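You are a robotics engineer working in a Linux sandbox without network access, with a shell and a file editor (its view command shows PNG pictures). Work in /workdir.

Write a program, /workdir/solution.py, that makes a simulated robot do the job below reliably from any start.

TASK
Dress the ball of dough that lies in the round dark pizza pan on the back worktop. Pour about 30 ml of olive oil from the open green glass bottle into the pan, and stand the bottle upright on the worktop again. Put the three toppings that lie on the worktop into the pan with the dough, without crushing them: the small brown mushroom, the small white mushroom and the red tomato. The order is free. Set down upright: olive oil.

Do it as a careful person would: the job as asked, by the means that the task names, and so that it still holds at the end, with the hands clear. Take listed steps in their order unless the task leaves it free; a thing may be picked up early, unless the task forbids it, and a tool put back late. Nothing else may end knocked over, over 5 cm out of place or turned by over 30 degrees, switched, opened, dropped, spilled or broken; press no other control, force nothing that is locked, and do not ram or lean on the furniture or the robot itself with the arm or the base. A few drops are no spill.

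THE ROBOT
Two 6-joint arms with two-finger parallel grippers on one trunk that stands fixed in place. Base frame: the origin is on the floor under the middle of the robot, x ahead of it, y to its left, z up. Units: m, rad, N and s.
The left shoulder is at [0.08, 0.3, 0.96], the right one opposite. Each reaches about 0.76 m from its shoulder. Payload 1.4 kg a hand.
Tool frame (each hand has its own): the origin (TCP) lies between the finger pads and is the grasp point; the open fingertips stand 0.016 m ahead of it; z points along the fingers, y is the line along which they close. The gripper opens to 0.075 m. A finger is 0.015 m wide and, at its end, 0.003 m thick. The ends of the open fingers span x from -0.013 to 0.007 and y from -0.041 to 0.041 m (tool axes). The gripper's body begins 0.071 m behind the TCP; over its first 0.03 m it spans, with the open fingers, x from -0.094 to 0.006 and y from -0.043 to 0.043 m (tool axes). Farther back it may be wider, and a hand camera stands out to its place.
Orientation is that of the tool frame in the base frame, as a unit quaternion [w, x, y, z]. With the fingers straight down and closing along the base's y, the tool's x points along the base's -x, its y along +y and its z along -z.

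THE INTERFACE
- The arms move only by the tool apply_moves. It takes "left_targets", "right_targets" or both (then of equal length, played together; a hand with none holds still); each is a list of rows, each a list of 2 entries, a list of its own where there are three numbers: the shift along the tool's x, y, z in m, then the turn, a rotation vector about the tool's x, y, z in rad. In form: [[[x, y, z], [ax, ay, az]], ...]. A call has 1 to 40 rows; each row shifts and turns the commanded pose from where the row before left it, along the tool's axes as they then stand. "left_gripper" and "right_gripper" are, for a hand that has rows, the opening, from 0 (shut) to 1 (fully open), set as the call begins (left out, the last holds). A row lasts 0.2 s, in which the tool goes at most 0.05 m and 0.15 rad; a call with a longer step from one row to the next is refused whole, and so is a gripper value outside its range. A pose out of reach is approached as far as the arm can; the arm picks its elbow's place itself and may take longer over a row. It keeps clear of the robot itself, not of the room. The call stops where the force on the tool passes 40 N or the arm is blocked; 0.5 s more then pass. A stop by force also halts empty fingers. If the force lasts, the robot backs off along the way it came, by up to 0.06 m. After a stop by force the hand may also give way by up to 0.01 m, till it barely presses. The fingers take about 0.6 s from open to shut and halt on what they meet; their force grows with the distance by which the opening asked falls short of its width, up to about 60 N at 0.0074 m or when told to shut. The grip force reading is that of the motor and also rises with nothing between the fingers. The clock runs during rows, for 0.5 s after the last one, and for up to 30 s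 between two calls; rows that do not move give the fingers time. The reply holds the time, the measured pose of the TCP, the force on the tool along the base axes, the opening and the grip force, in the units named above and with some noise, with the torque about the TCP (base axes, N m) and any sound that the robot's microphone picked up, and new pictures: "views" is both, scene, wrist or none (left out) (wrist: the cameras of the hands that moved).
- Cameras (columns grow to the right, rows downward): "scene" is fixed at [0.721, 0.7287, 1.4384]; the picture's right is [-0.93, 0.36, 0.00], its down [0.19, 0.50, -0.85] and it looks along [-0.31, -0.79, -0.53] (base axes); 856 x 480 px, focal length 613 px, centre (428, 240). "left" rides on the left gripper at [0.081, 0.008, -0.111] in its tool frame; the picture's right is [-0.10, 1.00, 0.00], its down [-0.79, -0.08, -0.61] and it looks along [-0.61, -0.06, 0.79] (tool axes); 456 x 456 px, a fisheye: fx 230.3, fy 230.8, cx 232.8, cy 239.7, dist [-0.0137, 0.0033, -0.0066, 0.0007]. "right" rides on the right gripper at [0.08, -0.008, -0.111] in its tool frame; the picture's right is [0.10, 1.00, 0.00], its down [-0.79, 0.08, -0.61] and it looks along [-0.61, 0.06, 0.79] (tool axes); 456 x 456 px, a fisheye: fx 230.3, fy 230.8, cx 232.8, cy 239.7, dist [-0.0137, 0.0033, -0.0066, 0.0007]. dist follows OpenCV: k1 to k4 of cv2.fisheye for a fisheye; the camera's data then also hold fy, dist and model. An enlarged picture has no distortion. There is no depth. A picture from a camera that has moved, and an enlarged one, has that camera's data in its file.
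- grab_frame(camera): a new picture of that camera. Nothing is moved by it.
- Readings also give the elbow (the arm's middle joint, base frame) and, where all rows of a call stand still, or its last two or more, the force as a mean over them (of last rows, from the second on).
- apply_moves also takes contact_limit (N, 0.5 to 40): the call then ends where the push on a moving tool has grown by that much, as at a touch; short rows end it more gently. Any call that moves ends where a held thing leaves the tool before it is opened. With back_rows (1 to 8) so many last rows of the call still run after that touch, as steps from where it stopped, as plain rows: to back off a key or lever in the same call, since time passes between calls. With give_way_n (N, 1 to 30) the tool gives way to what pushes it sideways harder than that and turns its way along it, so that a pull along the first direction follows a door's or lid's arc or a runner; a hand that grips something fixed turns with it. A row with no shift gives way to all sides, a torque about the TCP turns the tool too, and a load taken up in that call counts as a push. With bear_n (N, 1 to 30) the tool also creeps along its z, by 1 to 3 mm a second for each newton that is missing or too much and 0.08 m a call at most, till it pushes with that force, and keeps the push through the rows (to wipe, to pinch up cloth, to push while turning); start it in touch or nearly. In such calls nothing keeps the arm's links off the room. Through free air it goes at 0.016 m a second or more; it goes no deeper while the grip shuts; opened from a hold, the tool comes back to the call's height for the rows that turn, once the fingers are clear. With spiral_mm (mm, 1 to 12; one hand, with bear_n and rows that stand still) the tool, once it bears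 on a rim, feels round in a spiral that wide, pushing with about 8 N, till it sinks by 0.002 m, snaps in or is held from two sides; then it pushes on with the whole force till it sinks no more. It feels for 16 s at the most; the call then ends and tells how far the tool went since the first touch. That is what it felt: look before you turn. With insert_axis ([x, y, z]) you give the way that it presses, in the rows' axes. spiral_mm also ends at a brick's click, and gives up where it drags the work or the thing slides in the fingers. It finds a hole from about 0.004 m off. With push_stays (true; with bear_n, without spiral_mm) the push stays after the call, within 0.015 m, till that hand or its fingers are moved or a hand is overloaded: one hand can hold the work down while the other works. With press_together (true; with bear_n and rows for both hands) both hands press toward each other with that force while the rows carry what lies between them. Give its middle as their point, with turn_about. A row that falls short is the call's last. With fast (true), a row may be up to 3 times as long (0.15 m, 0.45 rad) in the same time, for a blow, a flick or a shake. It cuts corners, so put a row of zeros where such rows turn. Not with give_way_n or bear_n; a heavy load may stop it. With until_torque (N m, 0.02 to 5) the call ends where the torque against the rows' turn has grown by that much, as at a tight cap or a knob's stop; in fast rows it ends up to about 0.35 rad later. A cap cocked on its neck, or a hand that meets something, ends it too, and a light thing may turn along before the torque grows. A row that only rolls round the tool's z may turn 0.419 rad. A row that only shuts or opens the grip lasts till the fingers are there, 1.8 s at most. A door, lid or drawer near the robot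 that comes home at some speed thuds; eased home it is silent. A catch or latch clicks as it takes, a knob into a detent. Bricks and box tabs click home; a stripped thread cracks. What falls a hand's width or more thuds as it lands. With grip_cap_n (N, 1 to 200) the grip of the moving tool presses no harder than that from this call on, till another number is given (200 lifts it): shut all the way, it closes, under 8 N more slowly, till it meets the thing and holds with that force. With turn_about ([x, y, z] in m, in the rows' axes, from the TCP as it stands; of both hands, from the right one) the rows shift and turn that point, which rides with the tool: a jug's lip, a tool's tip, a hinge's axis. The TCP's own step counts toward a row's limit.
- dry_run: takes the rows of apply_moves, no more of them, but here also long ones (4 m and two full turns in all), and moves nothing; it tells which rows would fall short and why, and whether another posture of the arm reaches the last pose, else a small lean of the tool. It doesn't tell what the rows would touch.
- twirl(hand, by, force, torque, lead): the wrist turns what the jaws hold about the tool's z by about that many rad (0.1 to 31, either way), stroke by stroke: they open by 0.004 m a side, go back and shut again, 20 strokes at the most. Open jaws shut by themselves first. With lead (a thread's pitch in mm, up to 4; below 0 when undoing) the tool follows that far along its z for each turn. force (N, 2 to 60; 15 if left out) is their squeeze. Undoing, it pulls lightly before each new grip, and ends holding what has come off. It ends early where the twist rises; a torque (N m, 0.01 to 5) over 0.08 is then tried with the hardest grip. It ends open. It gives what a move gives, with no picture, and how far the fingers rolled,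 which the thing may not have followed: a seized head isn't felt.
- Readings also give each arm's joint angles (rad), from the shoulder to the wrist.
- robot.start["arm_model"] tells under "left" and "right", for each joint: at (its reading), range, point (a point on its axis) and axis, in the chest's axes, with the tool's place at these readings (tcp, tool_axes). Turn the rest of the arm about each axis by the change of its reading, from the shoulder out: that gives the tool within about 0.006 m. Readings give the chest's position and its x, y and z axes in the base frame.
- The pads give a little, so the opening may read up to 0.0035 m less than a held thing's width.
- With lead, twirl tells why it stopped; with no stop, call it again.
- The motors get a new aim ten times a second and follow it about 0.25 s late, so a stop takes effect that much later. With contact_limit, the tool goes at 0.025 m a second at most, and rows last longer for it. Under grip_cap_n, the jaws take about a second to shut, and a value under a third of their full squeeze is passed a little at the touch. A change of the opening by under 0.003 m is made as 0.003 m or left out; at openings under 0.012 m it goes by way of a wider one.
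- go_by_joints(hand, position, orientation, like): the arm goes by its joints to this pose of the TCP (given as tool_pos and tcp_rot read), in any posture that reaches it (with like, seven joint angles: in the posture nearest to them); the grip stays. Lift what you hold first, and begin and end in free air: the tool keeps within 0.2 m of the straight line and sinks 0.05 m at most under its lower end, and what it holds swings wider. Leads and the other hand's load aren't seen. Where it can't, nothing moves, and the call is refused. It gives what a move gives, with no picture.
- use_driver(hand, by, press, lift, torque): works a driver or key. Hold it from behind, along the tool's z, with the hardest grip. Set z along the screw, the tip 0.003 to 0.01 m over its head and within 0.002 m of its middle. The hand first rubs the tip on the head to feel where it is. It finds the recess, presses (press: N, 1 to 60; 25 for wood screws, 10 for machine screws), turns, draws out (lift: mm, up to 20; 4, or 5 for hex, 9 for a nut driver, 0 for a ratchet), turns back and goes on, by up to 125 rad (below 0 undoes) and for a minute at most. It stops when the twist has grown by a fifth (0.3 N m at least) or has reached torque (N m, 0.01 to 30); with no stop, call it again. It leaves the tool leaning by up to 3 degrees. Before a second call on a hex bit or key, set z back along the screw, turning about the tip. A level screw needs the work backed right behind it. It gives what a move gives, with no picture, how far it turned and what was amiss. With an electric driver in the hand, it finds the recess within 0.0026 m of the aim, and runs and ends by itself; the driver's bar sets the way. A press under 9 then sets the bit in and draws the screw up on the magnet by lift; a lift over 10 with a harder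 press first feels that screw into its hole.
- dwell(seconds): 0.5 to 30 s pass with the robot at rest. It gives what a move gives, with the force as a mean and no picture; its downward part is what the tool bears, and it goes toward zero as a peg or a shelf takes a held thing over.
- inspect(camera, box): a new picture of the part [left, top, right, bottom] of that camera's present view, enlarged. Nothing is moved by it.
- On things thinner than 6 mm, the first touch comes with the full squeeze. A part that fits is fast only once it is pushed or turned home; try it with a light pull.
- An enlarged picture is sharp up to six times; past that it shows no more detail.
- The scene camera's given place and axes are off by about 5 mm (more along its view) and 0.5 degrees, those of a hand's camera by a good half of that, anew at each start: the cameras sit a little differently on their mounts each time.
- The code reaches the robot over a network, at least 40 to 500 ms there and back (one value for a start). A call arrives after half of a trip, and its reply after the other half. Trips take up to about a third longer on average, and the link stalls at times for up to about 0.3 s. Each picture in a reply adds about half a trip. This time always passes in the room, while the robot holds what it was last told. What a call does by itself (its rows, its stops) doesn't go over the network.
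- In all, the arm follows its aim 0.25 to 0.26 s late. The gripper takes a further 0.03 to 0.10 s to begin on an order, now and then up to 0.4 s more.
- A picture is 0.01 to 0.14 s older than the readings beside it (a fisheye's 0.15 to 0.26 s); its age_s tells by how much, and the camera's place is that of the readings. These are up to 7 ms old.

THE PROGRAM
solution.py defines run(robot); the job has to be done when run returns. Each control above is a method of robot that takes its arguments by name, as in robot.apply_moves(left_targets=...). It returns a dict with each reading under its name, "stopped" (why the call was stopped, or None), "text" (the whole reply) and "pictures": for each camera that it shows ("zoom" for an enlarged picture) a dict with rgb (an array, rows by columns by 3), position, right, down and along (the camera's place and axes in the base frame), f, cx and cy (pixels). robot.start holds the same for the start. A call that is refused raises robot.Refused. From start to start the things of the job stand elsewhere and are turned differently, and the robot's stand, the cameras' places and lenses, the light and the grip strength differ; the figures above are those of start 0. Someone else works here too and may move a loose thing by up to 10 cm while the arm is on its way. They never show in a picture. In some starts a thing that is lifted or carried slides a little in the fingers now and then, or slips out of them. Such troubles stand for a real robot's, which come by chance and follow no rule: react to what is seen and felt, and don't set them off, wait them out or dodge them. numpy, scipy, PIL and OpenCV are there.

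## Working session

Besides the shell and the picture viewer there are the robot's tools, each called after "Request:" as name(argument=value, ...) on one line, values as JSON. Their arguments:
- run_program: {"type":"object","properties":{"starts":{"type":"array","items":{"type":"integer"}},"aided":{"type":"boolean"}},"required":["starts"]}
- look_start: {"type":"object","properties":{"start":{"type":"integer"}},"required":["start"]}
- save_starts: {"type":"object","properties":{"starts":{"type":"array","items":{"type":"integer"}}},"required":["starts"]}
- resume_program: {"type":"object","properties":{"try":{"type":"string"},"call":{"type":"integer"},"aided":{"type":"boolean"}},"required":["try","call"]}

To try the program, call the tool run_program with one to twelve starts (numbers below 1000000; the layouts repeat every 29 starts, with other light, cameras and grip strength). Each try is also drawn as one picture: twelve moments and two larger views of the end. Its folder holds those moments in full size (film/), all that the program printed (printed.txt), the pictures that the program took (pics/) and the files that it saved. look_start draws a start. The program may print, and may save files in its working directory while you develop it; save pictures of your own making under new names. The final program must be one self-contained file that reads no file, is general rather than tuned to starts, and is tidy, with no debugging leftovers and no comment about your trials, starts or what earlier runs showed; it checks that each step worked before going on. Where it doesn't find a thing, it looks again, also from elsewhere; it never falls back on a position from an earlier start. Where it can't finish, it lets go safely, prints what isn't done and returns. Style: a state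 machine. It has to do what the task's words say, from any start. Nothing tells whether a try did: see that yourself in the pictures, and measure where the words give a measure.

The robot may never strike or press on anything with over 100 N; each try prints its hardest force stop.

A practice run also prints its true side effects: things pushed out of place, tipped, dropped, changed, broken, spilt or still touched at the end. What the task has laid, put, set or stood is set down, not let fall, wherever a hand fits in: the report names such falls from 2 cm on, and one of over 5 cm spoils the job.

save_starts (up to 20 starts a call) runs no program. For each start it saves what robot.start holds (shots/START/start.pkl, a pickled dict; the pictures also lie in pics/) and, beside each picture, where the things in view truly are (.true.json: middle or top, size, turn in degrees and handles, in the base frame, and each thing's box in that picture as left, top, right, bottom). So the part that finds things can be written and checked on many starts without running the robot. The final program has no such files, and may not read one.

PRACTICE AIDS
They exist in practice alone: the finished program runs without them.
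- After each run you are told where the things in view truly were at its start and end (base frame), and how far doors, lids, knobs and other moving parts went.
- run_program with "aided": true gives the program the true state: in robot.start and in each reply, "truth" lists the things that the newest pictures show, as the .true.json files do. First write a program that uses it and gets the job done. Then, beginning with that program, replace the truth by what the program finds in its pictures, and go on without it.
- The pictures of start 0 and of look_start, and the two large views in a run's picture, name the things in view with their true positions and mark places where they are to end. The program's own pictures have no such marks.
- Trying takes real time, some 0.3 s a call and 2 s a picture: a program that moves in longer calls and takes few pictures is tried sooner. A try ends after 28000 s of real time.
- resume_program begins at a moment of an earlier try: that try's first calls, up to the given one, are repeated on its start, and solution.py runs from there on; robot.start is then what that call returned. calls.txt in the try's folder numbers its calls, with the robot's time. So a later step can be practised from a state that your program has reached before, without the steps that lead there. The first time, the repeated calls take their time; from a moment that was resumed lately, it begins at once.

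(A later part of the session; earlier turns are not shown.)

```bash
        arm.holds, arm.grip, arm.mass_at = "bottle", gripping(arm.width, balls), foot + BOTTLE_MASS_HEIGHT * axis
        self.least_width = arm.width - 0.006

    def check_bottle(self):
        """Makes sure that the bottle is still held, and follows it if it has slid."""
        arm = self.pourer
        picture, _ = self.body.look(arm)
        if arm.width < self.least_width:
            raise Trouble("the bottle has slipped")
        position, rotation = arm.pose()
        foot, axis, quality = measure_bottle(picture, position + rotation @ self.foot, rotation @ self.axis,
                                             0.008, 0.05, up_to=0.085)
        foot, axis = (foot - position) @ rotation, axis @ rotation
        self.measured = foot, axis, quality
        if quality > 0.5 and np.linalg.norm(foot - self.foot) > 0.007:
            self.hold_bottle(foot, axis)

    def tilt(self, q):
        return np.arccos(np.clip((self.pourer.pose(q)[1] @ self.axis)[2], -1, 1))

    def pan_in_place(self):
        """Looks whether the pan still stands where the pour was aimed."""
        picture, seen = self.body.look(self.watcher)
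        if "dough" not in seen:
            raise Trouble("the pan is not in sight")
        around = at_height(self.spot, PAN_FLOOR) + 0.135 * heading(np.linspace(0, 2 * np.pi, 24))
        pixels = np.clip(picture.project(around[[self.world.in_pan(point[:2]) for point in around]]), 0, picture.size - 1)
        self.box = [int(n) for n in (*pixels.min(0), *pixels.max(0))] if len(pixels) > 3 else None
        return np.linalg.norm(plan_pour_spot(self.world, self.pourer) - self.spot) < 0.015

    def carry_bottle(self):
        """Takes the bottle over the pan and tips it as far as is sure to bring no oil."""
        body, world, arm = self.body, self.world, self.pourer
        if not self.pan_in_place():
            return self.watch_pan
        body.travel(arm, plan_pour(world, arm, self.spot, self.foot, self.axis)[0], speed=0.5)
        body.settle(arm, 0.008)
        self.check_bottle()
        if not self.pan_in_place():
            return self.watch_pan
        self.tilts = plan_pour(world, arm, self.spot, self.foot, self.axis)
        body.move(arm, [q for q in self.tilts if self.tilt(q) < DRY_TILT], speed=0.6)
        body.settle(arm, 0.008)
        if not self.pan_in_place():
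            raise Trouble("the pan has been moved")
        return self.start_flow

    def measure_oil(self):
        view = self.body.enlarged(self.watcher, self.box)
        if self.pourer.width < self.least_width:
            raise Trouble("the bottle has slipped")
        self.oil = self.puddle.volume(view)
        return view

    def start_flow(self):
        """Tips the bottle in small steps until oil runs into the pan."""
        body, arm, dry = self.body, self.pourer, self.oil < 0.2
        views = [body.enlarged(self.watcher, self.box)] * 2
        before = 0.0 if dry else self.puddle.volume(views[0]) + 0.3
        for q in self.tilts:
            if self.tilt(q) >= DRY_TILT:
                if dry:
                    self.puddle = Puddle(self.world.pan, self.spot, views[-2])
                body.move(arm, [q])
                views.append(self.measure_oil())
                if self.oil > before + 0.2:
                    return self.dose
        self.tries["bottle"] = self.TRIES
        raise Trouble("no oil came")

    def roll(self, angle):
        """Tips the bottle farther, or back, by the last joint alone."""
        arm = self.pourer
        q = arm.q - arm.side * angle * np.eye(6)[5]
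        if abs(q[5] - arm.offset[5]) > arm.limits[1, 5] or self.tilt(q) > rad(105):
            raise Trouble("the bottle cannot be tipped any farther")
        self.body.move(arm, [q])

    def dose(self):
        """Keeps a thin stream going, stops short, lets the puddle spread, and tops it up if need be."""
        body = self.body
        for _ in range(4):
            rate = 0.5
            while self.oil + 1 + 3 * rate < OIL_WANTED:
                before, began = self.oil, body.time
                self.roll(rad(0.25) if rate < np.clip((OIL_WANTED - self.oil) / 10, 0.45, 1.2) else 0.0)
                self.measure_oil()
                rate = max(self.oil - before, 0) / (body.time - began)
            self.roll(rad(-7))
            body.wait(8)
            self.measure_oil()
            if self.oil > OIL_WANTED - 2.6:
                break
            self.roll(rad(7))
        return self.right_bottle

    def right_bottle(self):
        """Rights the bottle over the pan, the way it was tipped."""
        arm = self.pourer
        self.oil_done = self.oil > 0.8 * OIL_WANTED
        path = [q for q in self.tilts[::-1] if self.tilt(q) < self.tilt(arm.q) - rad(4)]
        if path:
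            self.body.move(arm, path, speed=0.6)
        self.tilts = []
        self.check_bottle()
        return self.stand_bottle

    def stand_bottle(self):
        """Carries the bottle back and sets it down where it stood, or beside that place if it is taken."""
        body, world, arm = self.body, self.world, self.pourer

        def pose_at(foot):
            rotation = attitude(self.stand_yaw, np.arctan2(-self.axis[2], -self.axis[0]))
            return foot - rotation @ self.foot, rotation

        for _ in range(3):
            stand = plan_stand(world, arm, self.stand, pose_at)
            body.travel_to(arm, lifted(*pose_at(stand), 0.06), speed=0.5)
            body.settle(arm, 0.006)
            self.check_bottle()
            if np.linalg.norm(plan_stand(world, arm, stand, pose_at) - stand) < 0.01:
                break
        body.straight(arm, pose_at(stand + 0.015 * UP), speed=0.4)
        body.settle(arm, 0.004)
        body.straight(arm, pose_at(stand - 0.002 * UP), speed=0.2, load=0.0, trim=self.stand_trim)
        self.stand = stand
        return self.release_bottle

    def release_bottle(self):
        body, world, arm = self.body, self.world, self.pourer
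        arm.holds, arm.grip = None, FINGERS
        world.put("bottle", self.stand, 0.01)
        body.fingers(arm, arm.width + 0.006)
        body.fingers(arm, OPENING)
        body.withdraw(arm, STANDOFFS[0])
        if not world.absorb_bottle(arm, body.look(arm)[0]):
            world.lost.add("bottle")
            return self.survey
        body.go_home(arm)
        return self.choose

    # ---- the toppings

    def take_topping(self):
        body, world, name = self.body, self.world, self.target
        if abs(self.watcher.q[5]) > rad(45):
            body.go_home(self.watcher)
        arm, rotation = plan_topping_grasp(world, name)
        body.go_home(body.arms[arm is body.arms[0]])
        if not self.approach(arm, lambda: topping_grasp_pose(world, name, rotation), lambda: name in body.look(arm)[1]):
            return self.choose
        body.fingers(arm, 0, force=SOFT_GRIP, rows=7)
        if not ROUND[name].radius < arm.width < 0.071:
            raise Trouble(f"the fingers did not close on the {label(name)}")
        position, rotation = arm.pose()
        self.origin, self.grasp_axes, self.least_width = world.middle(name), rotation, 0.5 * arm.width
        self.hold_topping((self.origin - position) @ rotation)
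        body.straight(arm, lifted(position, rotation), speed=0.4)
        self.check_topping()
        return self.place_topping

    def hold_topping(self, held):
        """Notes where the topping's middle sits in the tool frame."""
        arm, self.held = self.arm, held * [1, 0, 1]
        arm.holds, arm.grip = self.target, gripping(arm.width, np.r_[self.held, ROUND[self.target].radius])

    def check_topping(self):
        """Makes sure that the topping is still held, and follows it if it has slid."""
        arm, thing = self.arm, ROUND[self.target]
        picture, _ = self.body.look(arm)
        if arm.width < self.least_width:
            raise Trouble(f"the {thing.label} has slipped")
        position, rotation = arm.pose()
        view = position + rotation @ self.held - picture.position
        sighting = measure_round(picture, self.target, unit(view), thing.radius / np.linalg.norm(view), held=True)
        self.measured = sighting and (sighting.point(picture) - position) @ rotation
        if sighting is not None:
            held = (sighting.point(picture) - position) @ rotation
            if 0.005 < np.linalg.norm(held - self.held) < 0.025:
                self.hold_topping(held)

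    def place_topping(self):
        """Carries the topping to a free spot beside the dough and sets it down there."""
        body, world, arm, name = self.body, self.world, self.arm, self.target
        pitch = np.arcsin(-self.grasp_axes[2, 2])
        spots = [(plan_spot(world, arm, name, pitch + lean, self.held), lean) for lean in rad([0, -7, 7, -14, 14])]
        spot = best_of([(spot[0] - 0.04 * abs(lean), spot[1]) for spot, lean in spots if spot])
        if spot is None:
            raise Trouble("there is no room in the pan")
        (position, rotation), pan = spot[1], world.pan
        middle = position + rotation @ self.held
        body.travel_to(arm, lifted(position, rotation), speed=0.6)
        self.check_topping()
        if np.linalg.norm(world.pan - pan) > 0.02:
            return self.place_topping
        return self.set_down(middle + at_height(world.pan - pan, 0.0), rotation)

    def return_topping(self):
        """Puts a topping that cannot be brought into the pan back where it lay."""
        self.body.travel_to(self.arm, lifted(self.origin - self.grasp_axes @ self.held, self.grasp_axes), speed=0.5)
        return self.set_down(self.origin, self.grasp_axes)

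    def set_down(self, middle, rotation):
        body, arm = self.body, self.arm
        body.straight(arm, (middle + 0.014 * UP - rotation @ self.held, rotation), speed=0.4)
        body.settle(arm, 0.003)
        self.check_topping()
        body.straight(arm, (middle + 0.001 * UP - rotation @ self.held, rotation), speed=0.3)
        body.settle(arm, 0.004, tries=2)
        arm.holds, arm.grip = None, gripping(arm.width + 0.014)
        self.world.put(self.target, middle, 0.01)
        body.fingers(arm, arm.width + 0.014, force=SOFT_GRIP, rows=4)
        body.withdraw(arm, 0.08)
        body.fingers(arm, OPENING, rows=1)
        arm.grip = FINGERS
        return self.choose if self.target in body.look(arm)[1] else self.survey

    # ---- when something has gone wrong

    def recover(self):
        """Sets down what is still held, frees the hand, and has everything looked at again."""
        body, arm = self.body, self.arm
        if arm is None:
            return self.survey
        body.come_to_rest(arm)
        arm.restart() if arm.load == 0 else None
        self.setbacks += 1
        position, rotation = arm.pose()
        if arm.holds and self.setbacks < 5:
            if arm.holds != "bottle" and arm.width > self.least_width:
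                return self.place_topping if self.setbacks < 3 else self.return_topping
            if arm.holds == "bottle" and arm.width > self.least_width:
                return self.right_bottle
            if arm.holds == "bottle" and arm.width > 0.02 and position[2] > WORKTOP + BOTTLE_HEIGHT:
                self.hold_bottle(-0.18 * self.axis, self.axis)  # it hangs by its neck
                return self.right_bottle
        if arm.holds:
            self.world.put(arm.holds, position, 0.03)
            self.world.lost.add(arm.holds)
        arm.holds, arm.grip, arm.load, self.arm = None, FINGERS, 0.0, None
        body.fingers(arm, OPENING)
        body.withdraw(arm, STANDOFFS[0])
        return self.survey

    def report(self):
        faults = [f"the {label(name)} is not in the pan" for name in self.undone() if name != "bottle"]
        faults += [f"only about {self.oil:.0f} ml of oil is poured"] * (not self.oil_done)
        faults += [f"the {label(name)} was not seen in order at the end" for name in sorted(self.missing)]
        print("Not done: " + "; ".join(faults) if faults else f"Done, with about {self.oil:.0f} ml of oil.")


def run(robot):
    Job(robot).run()
E
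python - <<'E'
s=open('/workdir/src/a_head.py').read()
s=s.replace('''class Trouble(Exception):''','''def label(name):
    return ROUND[name].label if name in ROUND else name


class Trouble(Exception):''').replace("OIL_WANTED = 30.0\n","DRY_TILT = rad(78)  # no oil runs yet\nOIL_WANTED = 30.0\n")
open('/workdir/src/a_head.py','w').write(s)
s=open('/workdir/src/e_job.py').read()
s=s.replace("        arm.restart() if arm.load == 0 else None\n","")
s=s.replace('''        if abs(self.watcher.q[5]) > rad(45):
            body.go_home(self.watcher)
''','').replace("        body.go_home(arm)\n        return self.choose\n\n    # ---- the toppings","        body.go_home(*body.arms)\n        return self.choose\n\n    # ---- the toppings")
s=s.replace('''        around = at_height(self.spot, PAN_FLOOR) + 0.135 * heading(np.linspace(0, 2 * np.pi, 24))
        pixels = np.clip(picture.project(around[[self.world.in_pan(point[:2]) for point in around]]), 0, picture.size - 1)
        self.box = [int(n) for n in (*pixels.min(0), *pixels.max(0))] if len(pixels) > 3 else None
''','''        floor = at_height(self.world.pan, PAN_FLOOR) + PAN_RADIUS * heading(np.linspace(0, 2 * np.pi, 24))
        pixels = np.clip(picture.project(floor), 0, picture.size - 1)
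        self.box = [int(n) for n in (*pixels.min(0), *pixels.max(0))]
''')
open('/workdir/src/e_job.py','w').write(s)
s=open('/workdir/dev/hook.py').read()
s=s.replace("raise_hands survey choose","raise_hands survey search right_bottle return_topping choose")
s=s.replace("spot=getattr(j,'spot',None))","spot=getattr(j,'spot',None),oil=j.oil,posts=list(j.world.posts))")
s=s.replace('''    if 'DEV' in globals(): DEV(rec,job)
''','''    if 'DEV' in globals(): DEV(rec,job)
''')
open('/workdir/dev/hook.py','w').write(s)
E
cat > dev/x2.py <<'E'
def DEV(rec,job):
    body=job.body;chk=job.check_bottle;rel=job.release_bottle
    def zoom_bottle():
        a=job.pourer;p=rec.log[-1][2]['pictures'].get('left')
        if p is None: return
        p=Picture(p);p.correct(*a.correction(a.offset));pos,rot=a.pose()
        if a.holds: foot,axis=pos+rot@job.foot,rot@job.axis
        else: foot,axis=at_height(job.world.place('bottle'),WORKTOP),UP
        px=np.clip(p.project(bottle_outline(p.position,foot-.008*axis,axis,.10)[0]),12,443)
        rec.inspect(camera='left',box=[int(v) for v in (*(px.min(0)-10),*(px.max(0)+10))])
    def check():
        chk()
        if rec.state in('carry_bottle','right_bottle'): zoom_bottle()
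    job.check_bottle=check
    ab=job.world.absorb_bottle;cnt={'take_bottle':0}
    def absorb(arm,pic):
        ok=ab(arm,pic)
        if rec.state=='release_bottle' or rec.state=='take_bottle' and np.linalg.norm(arm.pose()[0][:2]-job.world.place('bottle'))>.06:
            zoom_bottle()
            if rec.state=='release_bottle' and hasattr(job,'box'): rec.inspect(camera='right',box=job.box)
        return ok
    job.world.absorb_bottle=absorb
E
tools/build.sh dev/hook.py dev/x2.py
python - <<'E'
s=open('/workdir/dev/p1.py').read()
s=s.replace("w.pan=T['pan'];","w.pan_from_dough=np.zeros(2);").replace("for e in (52, 46, 40) for d in (0.38, 0.33) for yaw in (50, 62, 38)","for e in (48,42) for d in (0.36, 0.32) for yaw in (68,56,80,44)")
s=s.replace("out.append('W%.0f'%np.degrees(np.arcsin(-R.pose()[1][2,2])))","out.append('W%.0f/%.0f'%(np.degrees(np.arcsin(-R.pose()[1][2,2])),np.degrees(bearing(R.pose()[1][:,2]))))")
s=s.replace("tilts,first=plan_pour(w,L,spot,foot,axis);out.append('P%.0f j6 %.0f tilt %.0f-%.0f'%(w.clearance(L,tilts).min()*1e3,np.degrees(tilts[-1][5]),*[np.degrees(np.arccos((L.pose(tilts[i])[1]@axis)[2])) for i in (first,-1)]))","tilts=plan_pour(w,L,spot,foot,axis);out.append('P%.0f j6 %.0f p%.0f e%.0f'%(w.clearance(L,tilts).min()*1e3,np.degrees(tilts[-1][5]),np.degrees(np.arcsin(-L.pose(tilts[-1])[1][2,2])),np.degrees(min(q[2] for q in tilts))))")
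s=s.replace("m=w.middle(n);pitch","m=topping_grasp_pose(w,n,rot)[0];pitch").replace("if x and x[0]>-.005","if x").replace(" g{g*1e3:.0f} @"," g{g*1e3:.0f} e{np.degrees(path[1][2]):.0f} @")
s=s.replace("        go(L,tilts[0],'carry');","        go(L,tilts[0],'carry');st_=plan_stand(w,L,at_height(T['bottle'],WORKTOP),lambda f:(f-rot@foot,rot));out.append('S%.0f'%(np.linalg.norm(st_[:2]-T['bottle'])*1e3));")
open('/workdir/dev/p1.py','w').write(s)
E
python dev/p1.py
```

```text
0 W53/44 B h0.11 sw-0 P16 j6 -100 p5 e31 S0 | wR p51+0 sw0 g42 e125 @-120 s17 | tR p51+0 sw0 g39 e71 @180 s18 | bL p51+0 sw0 g42 e123 @120 s18
1 W53/56 B h0.095 sw-0 P16 j6 -100 p5 e89 S0 | wR p58+0 sw0 g41 e97 @-120 s17 | tR p51+0 sw-0 g39 e56 @180 s18 | bL p58+0 sw0 g41 e136 @120 s18
2 W53/44 B h0.11 sw0 P16 j6 -100 p5 e31 S0 | wR p51+0 sw0 g42 e120 @-120 s17 | tR p51+0 sw0 g39 e83 @180 s18 | bL p51+0 sw0 g42 e116 @120 s18
3 W53/56 B h0.095 sw-0 P16 j6 -100 p5 e74 S0 | wR p58+0 sw0 g41 e112 @-120 s17 | tR p58+0 sw0 g38 e68 @180 s18 | bL p58+0 sw0 g41 e110 @120 s18
4 W53/56 B h0.095 sw0 P16 j6 -100 p5 e98 S0 | wR p58+0 sw-0 g41 e111 @-120 s17 | tR p58+0 sw0 g38 e75 @180 s16 | bL p58+0 sw0 g41 e129 @120 s18
5 W53/56 B h0.11 sw-0 P16 j6 -100 p5 e41 S0 | wR p58+0 sw0 g41 e119 @-135 s17 | tR p40+0 sw-0 g19 e31 @165 s16 | bL p51+0 sw0 g42 e109 @105 s17
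6 W53/56 B h0.095 sw-0 P16 j6 -100 p5 e60 S0 | wR p58+0 sw-0 g41 e111 @-135 s17 | tR p58+0 sw-0 g38 e73 @165 s16 | bL p51+0 sw0 g42 e129 @105 s17
7 W53/56 B h0.095 sw24 P16 j6 -100 p5 e89 S0 | wR p58+0 sw-0 g41 e138 @-120 s17 | tR p58+0 sw0 g38 e100 @180 s18 | bL p58+0 sw0 g41 e118 @120 s18
8 W53/44 B h0.095 sw12 P16 j6 -100 p5 e54 S0 | wR p51+0 sw0 g42 e120 @-120 s17 | tR p51+0 sw0 g39 e55 @180 s18 | bL p51+0 sw0 g42 e110 @120 s18
9 W53/56 B h0.095 sw24 P16 j6 -100 p5 e76 S0 | wR p58+0 sw0 g41 e124 @-120 s17 | tR p58+0 sw-0 g38 e96 @180 s18 | bL p58+0 sw-0 g41 e132 @120 s18
10 W53/56 B h0.095 sw-35 P16 j6 -100 p5 e100 S0 | wR p58+0 sw0 g41 e144 @-120 s17 | tR p51+0 sw0 g39 e71 @180 s16 | bL p58+0 sw0 g41 e134 @120 s18
11 W53/44 B h0.102 sw-0 P16 j6 -100 p5 e45 S0 | wR p51+0 sw0 g42 e97 @-120 s17 | tR p40+0 sw0 g19 e40 @180 s18 | bL p51+0 sw-0 g42 e122 @120 s18
12 W53/56 B h0.095 sw0 P16 j6 -100 p5 e74 S0 | wR p58+0 sw0 g41 e103 @-120 s17 | tR p58+0 sw0 g38 e56 @180 s18 | bL p58+0 sw30 g25 e67 @120 s18
13 W53/56 B h0.095 sw12 P16 j6 -100 p5 e85 S0 | wR p58+0 sw0 g41 e91 @-135 s17 | tR p51+0 sw0 g39 e57 @165 s15 | bL p58+0 sw0 g41 e123 @105 s17
14 W53/56 B h0.095 sw-0 P17 j6 -100 p5 e98 S0 | wR p58+0 sw-0 g41 e135 @-120 s17 | tR p51+0 sw-0 g39 e65 @180 s16 | bL p58+0 sw0 g41 e115 @120 s18
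15 W53/56 B h0.102 sw23 P16 j6 -100 p5 e105 S0 | wR p58+0 sw0 g41 e125 @-120 s17 | tR p51+0 sw0 g39 e65 @180 s16 | bL p58+0 sw0 g30 e132 @120 s18
16 W53/56 B h0.11 sw0 P16 j6 -100 p5 e88 S0 | wR p58+0 sw0 g41 e130 @-120 s17 | tR p58+0 sw0 g38 e92 @180 s16 | bL p58+0 sw15 g29 e131 @120 s18
17 W53/56 B h0.11 sw-0 P16 j6 -100 p5 e63 S0 | wR p58+0 sw0 g41 e127 @-120 s17 | tR p58+0 sw0 g38 e78 @180 s18 | bL p58+0 sw0 g41 e133 @120 s18
18 W53/56 B h0.095 sw12 P16 j6 -100 p5 e89 S0 | wR p58+0 sw-0 g41 e122 @-120 s17 | tR p58+0 sw0 g38 e73 @180 s18 | bL p58+0 sw0 g32 e105 @120 s18
19 W53/56 B h0.11 sw0 P16 j6 -100 p5 e77 S0 | wR p58+0 sw-0 g41 e128 @-120 s17 | tR p58+0 sw0 g38 e63 @180 s18 | bL p58+0 sw-0 g41 e132 @120 s18
20 W53/56 B h0.095 sw24 P16 j6 -100 p5 e85 S0 | wR p58+0 sw-0 g41 e124 @-135 s17 | tR p51+0 sw0 g39 e64 @165 s15 | bL p58+0 sw0 g41 e112 @105 s17
21 W53/56 B h0.102 sw-0 P16 j6 -100 p5 e83 S0 | wR p58+0 sw0 g41 e132 @-120 s17 | tR p58+0 sw0 g38 e73 @180 s18 | bL p58+0 sw0 g26 e120 @120 s18
22 W53/56 B h0.102 sw12 P16 j6 -100 p5 e95 S0 | wR p58+0 sw0 g41 e135 @-120 s17 | tR p58+0 sw0 g38 e85 @180 s16 | bL p58+0 sw45 g26 e120 @120 s18
23 W53/56 B h0.11 sw0 P16 j6 -100 p5 e90 S0 | wR p58+0 sw-0 g41 e124 @-120 s17 | tR p58+0 sw0 g38 e82 @180 s16 | bL p58+0 sw0 g41 e132 @120 s18
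24 W53/56 B h0.095 sw24 P16 j6 -100 p5 e76 S0 | wR p58+0 sw0 g41 e129 @-120 s17 | tR p58+0 sw0 g32 e58 @180 s18 | bL p58+0 sw0 g41 e124 @120 s18
25 W53/56 B h0.095 sw0 P16 j6 -100 p5 e74 S0 | wR p58+0 sw0 g41 e112 @-120 s17 | tR p33+7 sw0 g4 e39 @180 s13 | bL p51+0 sw30 g26 e108 @120 s18
26 W53/56 B h0.11 sw0 P16 j6 -100 p5 e78 S0 | wR p58+0 sw0 g41 e147 @-120 s17 | tR p58+0 sw0 g38 e107 @180 s18 | bL p45+0 sw60 g16 e100 @120 s18
27 W53/56 B h0.095 sw0 P16 j6 -100 p5 e88 S0 | wR p58+0 sw0 g41 e120 @-120 s17 | tR p45+0 sw0 g32 e65 @180 s17 | bL p51+0 sw-45 g26 e111 @120 s18
28 W53/56 B h0.11 sw0 P16 j6 -100 p5 e90 S0 | wR p58+0 sw0 g41 e133 @-120 s17 | tR p58+0 sw0 g38 e65 @180 s16 | bL p58+0 sw0 g41 e137 @120 s18
2.241023540496826
```

```bash
cd /workdir; ls; wc -l src/*.py dev/*.py; cat tools/build.sh; cat src/a_head.py
```

```text
cache
dev
pics
runs
shots
solution.py
src
src_v1
start0
tools
view
   102 src/a_head.py
   337 src/b_vision.py
   169 src/c_arm.py
   353 src/d_map.py
   505 src/e_job.py
    20 dev/a1.py
    15 dev/a2.py
    11 dev/a3.py
     9 dev/a4.py
     9 dev/a5.py
    94 dev/base.py
    35 dev/base2.py
    44 dev/data.py
    17 dev/e1.py
    36 dev/e2.py
    21 dev/e3.py
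    44 dev/e4.py
    17 dev/e5.py
    39 dev/em.py
    90 dev/fit.py
    38 dev/hook.py
    37 dev/lev.py
  1466 dev/main.py
    26 dev/occ.py
    58 dev/p1.py
    29 dev/pnp0.py
    26 dev/pnp1.py
    26 dev/pud.py
    18 dev/show.py
    21 dev/t1.py
    18 dev/t10.py
    20 dev/t11.py
    23 dev/t12.py
    13 dev/t13.py
     9 dev/t14.py
    14 dev/t2.py
    19 dev/t3.py
    17 dev/t4.py
    17 dev/t5.py
    16 dev/t6.py
    21 dev/t7.py
    26 dev/t8.py
    20 dev/t9.py
    28 dev/tr.py
    23 dev/trb.py
    47 dev/vis.py
    15 dev/x1.py
    22 dev/x2.py
  4080 total
#!/bin/sh
# build.sh [extra dev files]: without arguments the clean program
cd /workdir; cat src/a_head.py src/b_vision.py src/c_arm.py src/d_map.py src/e_job.py > dev/main.py
cat dev/main.py "$@" > solution.py
"""Dresses the dough in the pizza pan: about 30 ml of olive oil, then three toppings.

The hand cameras find the things, and the same sightings correct the arms' pose readings.
Every grasp and every way is checked for reach and clearance before the arm moves.
The oil is measured by the area of its puddle, which the free hand watches.
Class Job is the state machine.
"""
from functools import cached_property
from typing import NamedTuple

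import cv2
import numpy as np
from scipy.optimize import least_squares

rad = np.radians
UP = np.array([0.0, 0.0, 1.0])

# ------------------------------------------------------------------ the things (m, N, ml)

WORKTOP = 0.82
WORK_AREA = np.array([[0.24, -0.62], [0.90, 0.62]])
PAN_RADIUS, PAN_RIM, PAN_FLOOR, FLOOR_RADIUS = 0.164, 0.843, 0.824, 0.147


class Round(NamedTuple):
    """A thing that looks like a flattened ball."""
    label: str
    radius: float
    half_height: float
    middle: float  # height of its widest part over what it lies on
    top: float


ROUND = {
    "dough": Round("dough", 0.0508, 0.024, 0.017, 0.045),
    "tomato": Round("tomato", 0.0338, 0.028, 0.026, 0.055),
    "white": Round("white mushroom", 0.0260, 0.017, 0.029, 0.045),
    "brown": Round("brown mushroom", 0.0256, 0.016, 0.029, 0.045),
}
TOPPINGS = ("white", "tomato", "brown")
THINGS = (*ROUND, "bottle")
SOFT_GRIP = 4.5

# (height, radius) from the foot to the mouth
BOTTLE = np.array([(0.001, 0.0300), (0.004, 0.0305), (0.131, 0.0305), (0.164, 0.013), (0.198, 0.013)])
BOTTLE_HEIGHT, BOTTLE_MIDDLE = 0.198, 0.10
BOTTLE_WEIGHT, BOTTLE_MASS_HEIGHT = 4.5, 0.075
DRY_TILT = rad(78)  # no oil runs yet
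OIL_WANTED = 30.0
OIL_PER_AREA = 2200.0  # ml in a square metre of settled puddle


def label(name):
    return ROUND[name].label if name in ROUND else name


class Trouble(Exception):
    """A step did not work."""


# ------------------------------------------------------------------ geometry

def unit(v):
    return v / np.linalg.norm(v, axis=-1, keepdims=True)


def turn(vector):
    return cv2.Rodrigues(np.asarray(vector, float))[0]


def turn_vector(rotation):
    return cv2.Rodrigues(np.ascontiguousarray(rotation))[0].ravel()


def attitude(yaw, pitch, roll=0.0):
    """Tool axes whose z points along yaw, pitch below the horizon, with the camera underneath."""
    c, s = np.cos(pitch), np.sin(pitch)
    return turn(yaw * UP) @ np.array([[-s, 0, c], [0, 1, 0], [-c, 0, -s]]) @ turn(roll * UP)


def heading(angle):
    return np.stack([np.cos(angle), np.sin(angle), np.zeros_like(angle)], -1)


def bearing(v):
    return np.arctan2(v[1], v[0])


def at_height(xy, z):
    xy = np.asarray(xy, float)[..., :2]
    return np.concatenate([xy, np.broadcast_to(z, xy.shape[:-1])[..., None]], -1)


def in_work_area(points):
    xy = points[..., :2]
    return ((xy > WORK_AREA[0]) & (xy < WORK_AREA[1])).all(-1)


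def grid(xs, ys):
    return np.stack(np.meshgrid(xs, ys, indexing="ij"), -1)
```

```bash
cd /workdir; cat src/b_vision.py
```

```text
# ------------------------------------------------------------------ pictures

class Picture:
    """A picture with its camera's pose, which can be corrected afterwards."""

    def __init__(self, data):
        self.rgb = data["rgb"].astype(np.float32)
        self.read_position = self.position = np.array(data["position"], float)
        self.read_axes = self.axes = np.array([data["right"], data["down"], data["along"]], float).T
        self.focal = np.array([data["f"], data.get("fy", data["f"])])
        self.centre = np.array([data["cx"], data["cy"]])
        self.size = np.array(self.rgb.shape[1::-1])
        self.bend = data["dist"] if data.get("model") == "fisheye" else None

    def correct(self, rotation, shift):
        self.position, self.axes = rotation @ self.read_position + shift, rotation @ self.read_axes

    def stretch(self, angle):
        return 1 + sum(k * angle ** (2 * i + 2) for i, k in enumerate(self.bend))

    def project(self, points):
        v = (points - self.position) @ self.axes
        if self.bend is None:
            return self.centre + self.focal * v[..., :2] / np.maximum(v[..., 2:], 1e-3)
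        off_axis = np.linalg.norm(v[..., :2], axis=-1, keepdims=True) + 1e-12
        angle = np.arctan2(off_axis, v[..., 2:])
        return self.centre + self.focal * v[..., :2] / off_axis * angle * self.stretch(np.minimum(angle, 1.4))

    def rays(self, pixels):
        xy = (pixels - self.centre) / self.focal
        if self.bend is None:
            return unit(at_height(xy, 1.0)) @ self.axes.T
        angle = bent = np.linalg.norm(xy, axis=-1, keepdims=True) + 1e-12
        for _ in range(4):
            angle = bent / self.stretch(angle)
        return np.concatenate([xy / bent * np.sin(angle), np.cos(angle)], -1) @ self.axes.T

    def shows(self, pixels):
        inside = ((pixels > 2) & (pixels < self.size - 3)).all(-1)
        if self.bend is not None:
            inside &= np.linalg.norm((pixels - self.centre) / self.focal, axis=-1) < 1.07
        return inside

    @staticmethod
    def sample(image, pixels):
        table = np.asarray(pixels, np.float32).reshape(-1, pixels.shape[-2], 2)
        values = cv2.remap(image, table, None, cv2.INTER_LINEAR, borderMode=cv2.BORDER_REPLICATE)
        return values.reshape(pixels.shape[:-1] + image.shape[2:])

    @cached_property
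    def colours(self):
        """Lightness, redness and yellowness as logarithms, so that exposure and cast only shift them."""
        log = np.log(cv2.GaussianBlur(self.rgb, (0, 0), 0.7) + 6)
        return np.dstack([log.mean(2), log[..., 0] - log[..., 1], log[..., 1] - log[..., 2]])

    @cached_property
    def tones(self):
        """The colours relative to those of the worktop."""
        pixels = grid(np.arange(2, self.size[0], 6), np.arange(2, self.size[1], 6)).reshape(-1, 2)
        pixels = pixels[self.shows(pixels)]
        rays = self.rays(pixels)
        hits = self.position + rays * (WORKTOP - self.position[2]) / np.minimum(rays[:, 2:], -1e-6)
        on_top = in_work_area(hits) & (hits[:, 0] > 0.42)
        pixels = pixels[on_top] if on_top.sum() > 50 else pixels
        return self.colours - np.median(self.colours[pixels[:, 1], pixels[:, 0]], axis=0)


# ------------------------------------------------------------------ finding round things

class Sighting(NamedTuple):
    """A thing's middle in the camera's axes, with the relative errors across and along the view."""
    offset: np.ndarray
    across: float
    along: float
    quality: float

    def point(self, picture):
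        return picture.position + picture.axes @ self.offset


def has_colour(name, tones):
    light, red, yellow = np.moveaxis(tones, -1, 0)
    if name == "tomato":
        return (red > 0.5) & (light > -0.8)
    if name == "brown":
        return (red > 0.09) & (red < 0.5) & (yellow > 0.1) & (light > 0.1)
    return (light > 0.4) & (abs(red) < 0.12) & (yellow < (0.4 if name == "dough" else 0.25))


def flatness(thing, way):
    return np.sqrt(way[2] ** 2 + (thing.half_height / thing.radius) ** 2 * (1 - way[2] ** 2))


def colour_seeds(picture, name):
    """Directions and angular radii of the largest discs that fit into patches of a thing's colour."""
    mask = has_colour(name, picture.tones).astype(np.uint8)
    for outline in cv2.findContours(mask, cv2.RETR_LIST, cv2.CHAIN_APPROX_SIMPLE)[0]:
        if cv2.contourArea(outline) < 1500:
            cv2.drawContours(mask, [outline], 0, 1, cv2.FILLED)
    depth = cv2.distanceTransform(mask, cv2.DIST_L2, 5)
    rows, columns = np.nonzero((depth >= 3) & (depth == cv2.dilate(depth, np.ones((7, 7)))))
    taken = []
    for i in np.argsort(-depth[rows, columns])[:200]:
        pixel, radius = np.array([columns[i], rows[i]], float), depth[rows[i], columns[i]]
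        if all(np.linalg.norm(pixel - other) > reach for other, reach in taken):
            taken.append((pixel, radius))
            way, *rim = picture.rays(pixel + radius * np.array([(0, 0), (1, 0), (0, 1), (-1, 0), (0, -1)]))
            yield way, np.linalg.norm(rim - way, axis=1).mean() / flatness(ROUND[name], way)


def measure_round(picture, name, way, angle, held=False):
    """Fits a round thing's outline near a guess; None where there is none of that colour."""
    thing, pixel = ROUND[name], 1 / picture.focal[0]
    signal = picture.rgb[..., 0] - picture.rgb[..., 1] if name == "tomato" else picture.rgb[..., 0]
    signal = cv2.GaussianBlur(signal, (0, 0), 0.7)
    spokes = heading(np.linspace(0, 2 * np.pi, 48, endpoint=False))[:, :2]
    each, near = np.arange(len(spokes)), np.arange(-2, 3)
    for least, most in ((0.6, 1.55), (0.8, 1.2)):
        level = unit(np.cross(way, UP + 1e-6))
        plane = np.array([level, flatness(thing, way) * np.cross(way, level)])
        radii = np.arange(least * angle - pixel, most * angle + 2 * pixel, pixel / 2)
        pixels = picture.project(picture.position + way + radii[:, None] * (spokes @ plane)[:, None])
        profile = picture.sample(signal, pixels)
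        fall = np.maximum(profile[:, :-2] - profile[:, 2:], 1e-3)
        edge = np.clip(fall.argmax(1), 2, fall.shape[1] - 3)
        weights = fall[each[:, None], edge[:, None] + near] ** 2
        reach = radii[edge + 1] + pixel / 2 * (weights @ near) / weights.sum(1)
        seen = picture.shows(pixels[each, np.minimum(edge + 5, len(radii) - 1)])
        if seen.mean() < 0.55:
            return None
        points, tolerance = (reach[:, None] * spokes)[seen], 0.025 * angle + 0.3 * pixel
        fit = least_squares(lambda x: (np.linalg.norm(points - x[:2], axis=1) - x[2]) / tolerance,
                            [0, 0, np.median(reach[seen])], loss="cauchy", x_scale=angle)
        way, angle = unit(way + fit.x[:2] @ plane), fit.x[2]
        if not 3 * pixel < angle < 0.6:
            return None
    inner, outer = (picture.sample(picture.tones, picture.project(picture.position + way + share * spokes @ plane))
                    for share in (0.7 * angle, 1.15 * angle + 2 * pixel))
    stands_out = (inner - outer)[:, 1 if name == "tomato" else 0] > 0.25
    fitting = ((abs(fit.fun) < 2) & stands_out[seen]).sum() / len(spokes)
    if fitting < 0.55 or has_colour(name, inner).mean() < (0.0 if held else 0.45):
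        return None
    doubt = 1 + 8 * (1 - fitting)
    return Sighting(way @ picture.axes * thing.radius / np.sin(np.arctan(angle)),
                    doubt * (0.3 * pixel + 0.015 * angle), doubt * (0.02 + 0.4 * pixel / angle), fitting)


def find_round(picture, name, expected=None):
    """All sightings of a round thing that could lie on the worktop."""
    thing, seeds = ROUND[name], []
    for way, angle in colour_seeds(picture, name):
        distance = thing.radius / np.sin(angle)
        height = picture.position[2] + way[2] * distance - WORKTOP - thing.middle
        if abs(height) < 0.02 + 0.4 * distance and distance < 1.6:
            seeds.append((abs(height) / distance, way, angle))
    seeds = [seed[1:] for seed in sorted(seeds, key=lambda seed: seed[0])[:5]]
    if expected is not None and picture.shows(picture.project(expected)):
        offset = expected - picture.position
        seeds.append((unit(offset), thing.radius / np.linalg.norm(offset)))
    return [s for s in (measure_round(picture, name, *seed) for seed in seeds) if s is not None]


# ------------------------------------------------------------------ finding the bottle and the pan

def edge_scores(picture, pixels, normals, reach):
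    """How much like an outline it looks at each half pixel along the normals: a step with calm outside."""
    steps = np.arange(-reach - 1, reach + 4.1, 0.5)
    line = pixels[:, None] + steps[:, None] * normals[:, None]
    sideways = normals[:, None, ::-1] * [1, -1]
    profile = np.mean([picture.sample(picture.colours, line + k * sideways) for k in range(-2, 3)], axis=0)
    step = ((profile[:, 4:] - profile[:, :-4]) ** 2).sum(2)
    step /= step + 0.1 ** 2
    return (step[:, :-6] - 0.3 * (step[:, 5:-1] + step[:, 6:])).astype(np.float32)


def fit_outline(picture, outline, guess, spread):
    """The parameters near guess for which outline(parameters) lies best on edges, and how well."""
    guess, spread = np.array(guess, float), np.array(spread, float)
    best, chance = guess, np.random.default_rng(0)
    for width in (1.0, 0.35, 0.12):
        points, outward = outline(best)
        pixels = picture.project(points)
        seen = picture.shows(pixels)
        if seen.mean() < 0.5:
            return guess, 0.0
        normals = unit(picture.project(points + 1e-4 * outward) - pixels)
        slopes = np.stack([100 * ((picture.project(outline(best + nudge / 100)[0]) - pixels) * normals).sum(1)
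                           for nudge in np.diag(spread)], 1)[seen]
        reach = min(int(3 * width * np.linalg.norm(slopes, axis=1).max()) + 3, 120)
        scores = edge_scores(picture, pixels[seen], normals[seen], reach)
        mean, covariance = np.zeros(len(guess)), width ** 2 * np.eye(len(guess))
        for _ in range(7):
            blur = np.sqrt(((slopes @ covariance) * slopes).sum(1).mean())
            smooth = cv2.GaussianBlur(scores, (2 * int(blur) + 3, 1), max(0.3, 0.35 * blur))
            tries = chance.multivariate_normal(mean, covariance, 2500)
            places = np.clip(np.rint(2 * (tries @ slopes.T + reach)).astype(int), 0, scores.shape[1] - 1)
            quality = smooth[np.arange(len(scores)), places].mean(1)
            elite = np.argsort(quality - 0.004 * ((tries + (best - guess) / spread) ** 2).sum(1))[-40:]
            mean, covariance = tries[elite].mean(0), 1.3 * np.cov(tries[elite].T) + 1e-6 * np.eye(len(guess))
        best = best + mean * spread
    return best, quality[elite].mean()


def bottle_outline(eye, foot, axis, up_to=BOTTLE_HEIGHT):
    """Points on the bottle's outline as seen from eye, and the outward directions there."""
    height = (eye - foot) @ axis
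    toward = eye - foot - height * axis
    distance = np.linalg.norm(toward)
    plane = np.array([toward, np.cross(axis, toward)]) / distance
    z = np.tile(np.linspace(0.004, up_to - 0.003, 36), 2)
    radius = np.interp(z, *BOTTLE.T)
    slope = (np.interp(z + 0.001, *BOTTLE.T) - np.interp(z - 0.001, *BOTTLE.T)) / 0.002
    around = np.arccos(np.clip((radius + slope * (height - z)) / distance, -0.9, 0.9)) * np.repeat([1, -1], 36)
    radial = heading(around)[:, :2] @ plane
    points = [foot + z[:, None] * axis + radius[:, None] * radial]
    outward = [radial - slope[:, None] * axis]
    for (z, radius), side, count in ((BOTTLE[0], -1, 19), (BOTTLE[-1], 1, 7)):
        if z <= up_to:
            radial = heading(np.linspace(-1.1, 1.1, count) + np.pi * (side * (height - z) > 0))[:, :2] @ plane
            points.append(foot + z * axis + radius * radial)
            across = np.cross(np.cross(axis, radial), points[-1] - eye)
            outward.append(across * side * np.sign(across @ axis)[:, None])
    return np.vstack(points), unit(np.vstack(outward))


def measure_bottle(picture, foot, axis, shift, lean, up_to=BOTTLE_HEIGHT):
    """The bottle's foot and axis near a guess, and how well its outline fits."""
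    sideways = unit(np.cross(axis, picture.position - foot))
    plane = np.array([sideways, np.cross(sideways, axis)])

    def pose(x):
        leaning = unit(axis + x[3:] @ plane)
        return x[:3] - BOTTLE_MIDDLE * leaning, leaning

    x, quality = fit_outline(picture, lambda x: bottle_outline(picture.position, *pose(x), up_to),
                             np.r_[foot + BOTTLE_MIDDLE * axis, 0, 0], [shift] * 3 + [lean] * 2)
    return (*pose(x), quality)


def column_means(picture, image, places, heights, aside=0.0):
    """The mean of an image over upright lines at the places; NaN where they are mostly out of view."""
    sideways = unit(np.cross(at_height(places, WORKTOP) - picture.position, UP))
    points = (at_height(places, WORKTOP) + aside * sideways)[..., None, :] + heights[:, None] * UP
    pixels = picture.project(points)
    seen = picture.shows(pixels)
    mean = (picture.sample(image, pixels) * seen).sum(-1) / np.maximum(seen.sum(-1), 1)
    return np.where(seen.mean(-1) > 0.6, mean, np.nan)


def peaks(places, scores, least, apart):
    """The best places with a score over least, at least that far apart."""
    places, scores, found = places.reshape(-1, 2), np.nan_to_num(scores.ravel(), nan=-np.inf), []
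    while scores.max() > least and len(found) < 6:
        found.append(places[scores.argmax()])
        scores = np.where(np.linalg.norm(places - found[-1], axis=1) < apart, -np.inf, scores)
    return found


def places_near(low, high, step=0.008):
    return grid(*(np.arange(a, b, step) for a, b in zip(low, high)))


def bottle_likeness(picture, places):
    """High where an upright thing with a yellow-green foot and a dark top stands at a place."""
    light, red, yellow = np.moveaxis(cv2.GaussianBlur(picture.tones, (0, 0), 1.0), -1, 0)
    green = np.clip(yellow - 2.5 * np.maximum(red, 0) - 2 * np.maximum(light - 0.1, 0), 0, 0.3) / 0.3
    foot, body, neck = np.linspace(0, 0.012, 3), np.linspace(0.02, 0.13, 8), np.linspace(0.145, 0.19, 4)

    def contrast(image, heights, inner, outer):
        mean = [column_means(picture, image, places, heights, aside) for aside in (-outer, -inner, inner, outer)]
        return (mean[1] + mean[2] - mean[0] - mean[3]) / 2

    dark = np.clip(-light, -0.4, 0.6)
    return (contrast(green, foot, 0.018, 0.045) + 0.5 * contrast(green, body, 0.018, 0.045)
            + 0.7 * contrast(dark, neck, 0.006, 0.035))


def find_bottle(picture, low, high):
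    """The sighting of the upright bottle between two corners, or None."""
    places, best = places_near(low, high), None
    for place in peaks(places, bottle_likeness(picture, places), 0.25, 0.04)[:3]:
        foot, axis, quality = measure_bottle(picture, at_height(place, WORKTOP), UP, 0.008, 0.015)
        if quality > (best[0] if best else 0.52):
            best = quality, foot + BOTTLE_MIDDLE * axis
    return best and Sighting((best[1] - picture.position) @ picture.axes, 0.006, 0.025, best[0] + 0.1)


def find_brown_posts(pictures):
    """Places of upright reddish-brown things, such as a pepper mill, that the pictures agree on."""
    places, shares = places_near(*WORK_AREA), []
    for picture in pictures:
        red = cv2.GaussianBlur(picture.tones[..., 1], (0, 0), 1.2)
        brown = ((red > 0.08) & (red < 0.7) & (picture.tones[..., 0] < 0.4)).astype(np.float32)
        shares.append(column_means(picture, brown, places, np.linspace(0.005, 0.11, 8)))
    return peaks(places, np.nansum(shares, axis=0) / np.maximum(np.isfinite(shares).sum(0), 2), 0.6, 0.06)


def measure_pan(picture, guess):
    """How well a pan's rim fits near a guess, and its middle."""
    outward = heading(np.linspace(0, 2 * np.pi, 90, endpoint=False))
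    middle, quality = fit_outline(picture, lambda x: (x + PAN_RADIUS * outward, outward),
                                  at_height(guess, PAN_RIM), [0.03, 0.03, 0.002])
    return quality, middle[:2]


# ------------------------------------------------------------------ measuring the oil

class Puddle:
    """Measures the oil on the pan's floor by comparing enlarged pictures with one of the dry pan."""
    CELL = 0.0015

    def __init__(self, pan, spot, dry):
        steps = np.arange(-0.16, 0.16, self.CELL)
        self.points = at_height(pan + grid(steps, steps), PAN_FLOOR)
        self.floor = np.linalg.norm(self.points[..., :2] - pan, axis=-1) < FLOOR_RADIUS + 0.006
        self.near_spot = np.linalg.norm(self.points[..., :2] - spot, axis=-1) < 0.04
        self.dry = self.from_above(dry)

    def from_above(self, picture):
        pixels = picture.project(self.points)
        self.floor &= picture.shows(pixels)
        return cv2.GaussianBlur(picture.sample(picture.colours, pixels), (0, 0), 1.3)

    def volume(self, picture):
        change = self.from_above(picture) - self.dry
        change -= np.median(change[self.floor], axis=0)
        noise = 1.5 * np.median(abs(change[self.floor]), axis=0)
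        wet = (change[..., 2] > max(0.085, 3 * noise[2])) | (change[..., 0] > max(0.14, 4 * noise[0]))
        disc = cv2.getStructuringElement(cv2.MORPH_ELLIPSE, (7, 7))
        wet = cv2.morphologyEx((wet & self.floor).astype(np.uint8), cv2.MORPH_CLOSE, disc)
        wet = cv2.morphologyEx(wet, cv2.MORPH_OPEN, disc)
        cv2.drawContours(wet, cv2.findContours(wet, cv2.RETR_EXTERNAL, cv2.CHAIN_APPROX_SIMPLE)[0], -1, 1, cv2.FILLED)
        patches = cv2.connectedComponents(wet)[1]
        self.wet = np.isin(patches, patches[self.near_spot & (wet > 0)])
        return self.wet.sum() * self.CELL ** 2 * OIL_PER_AREA
```

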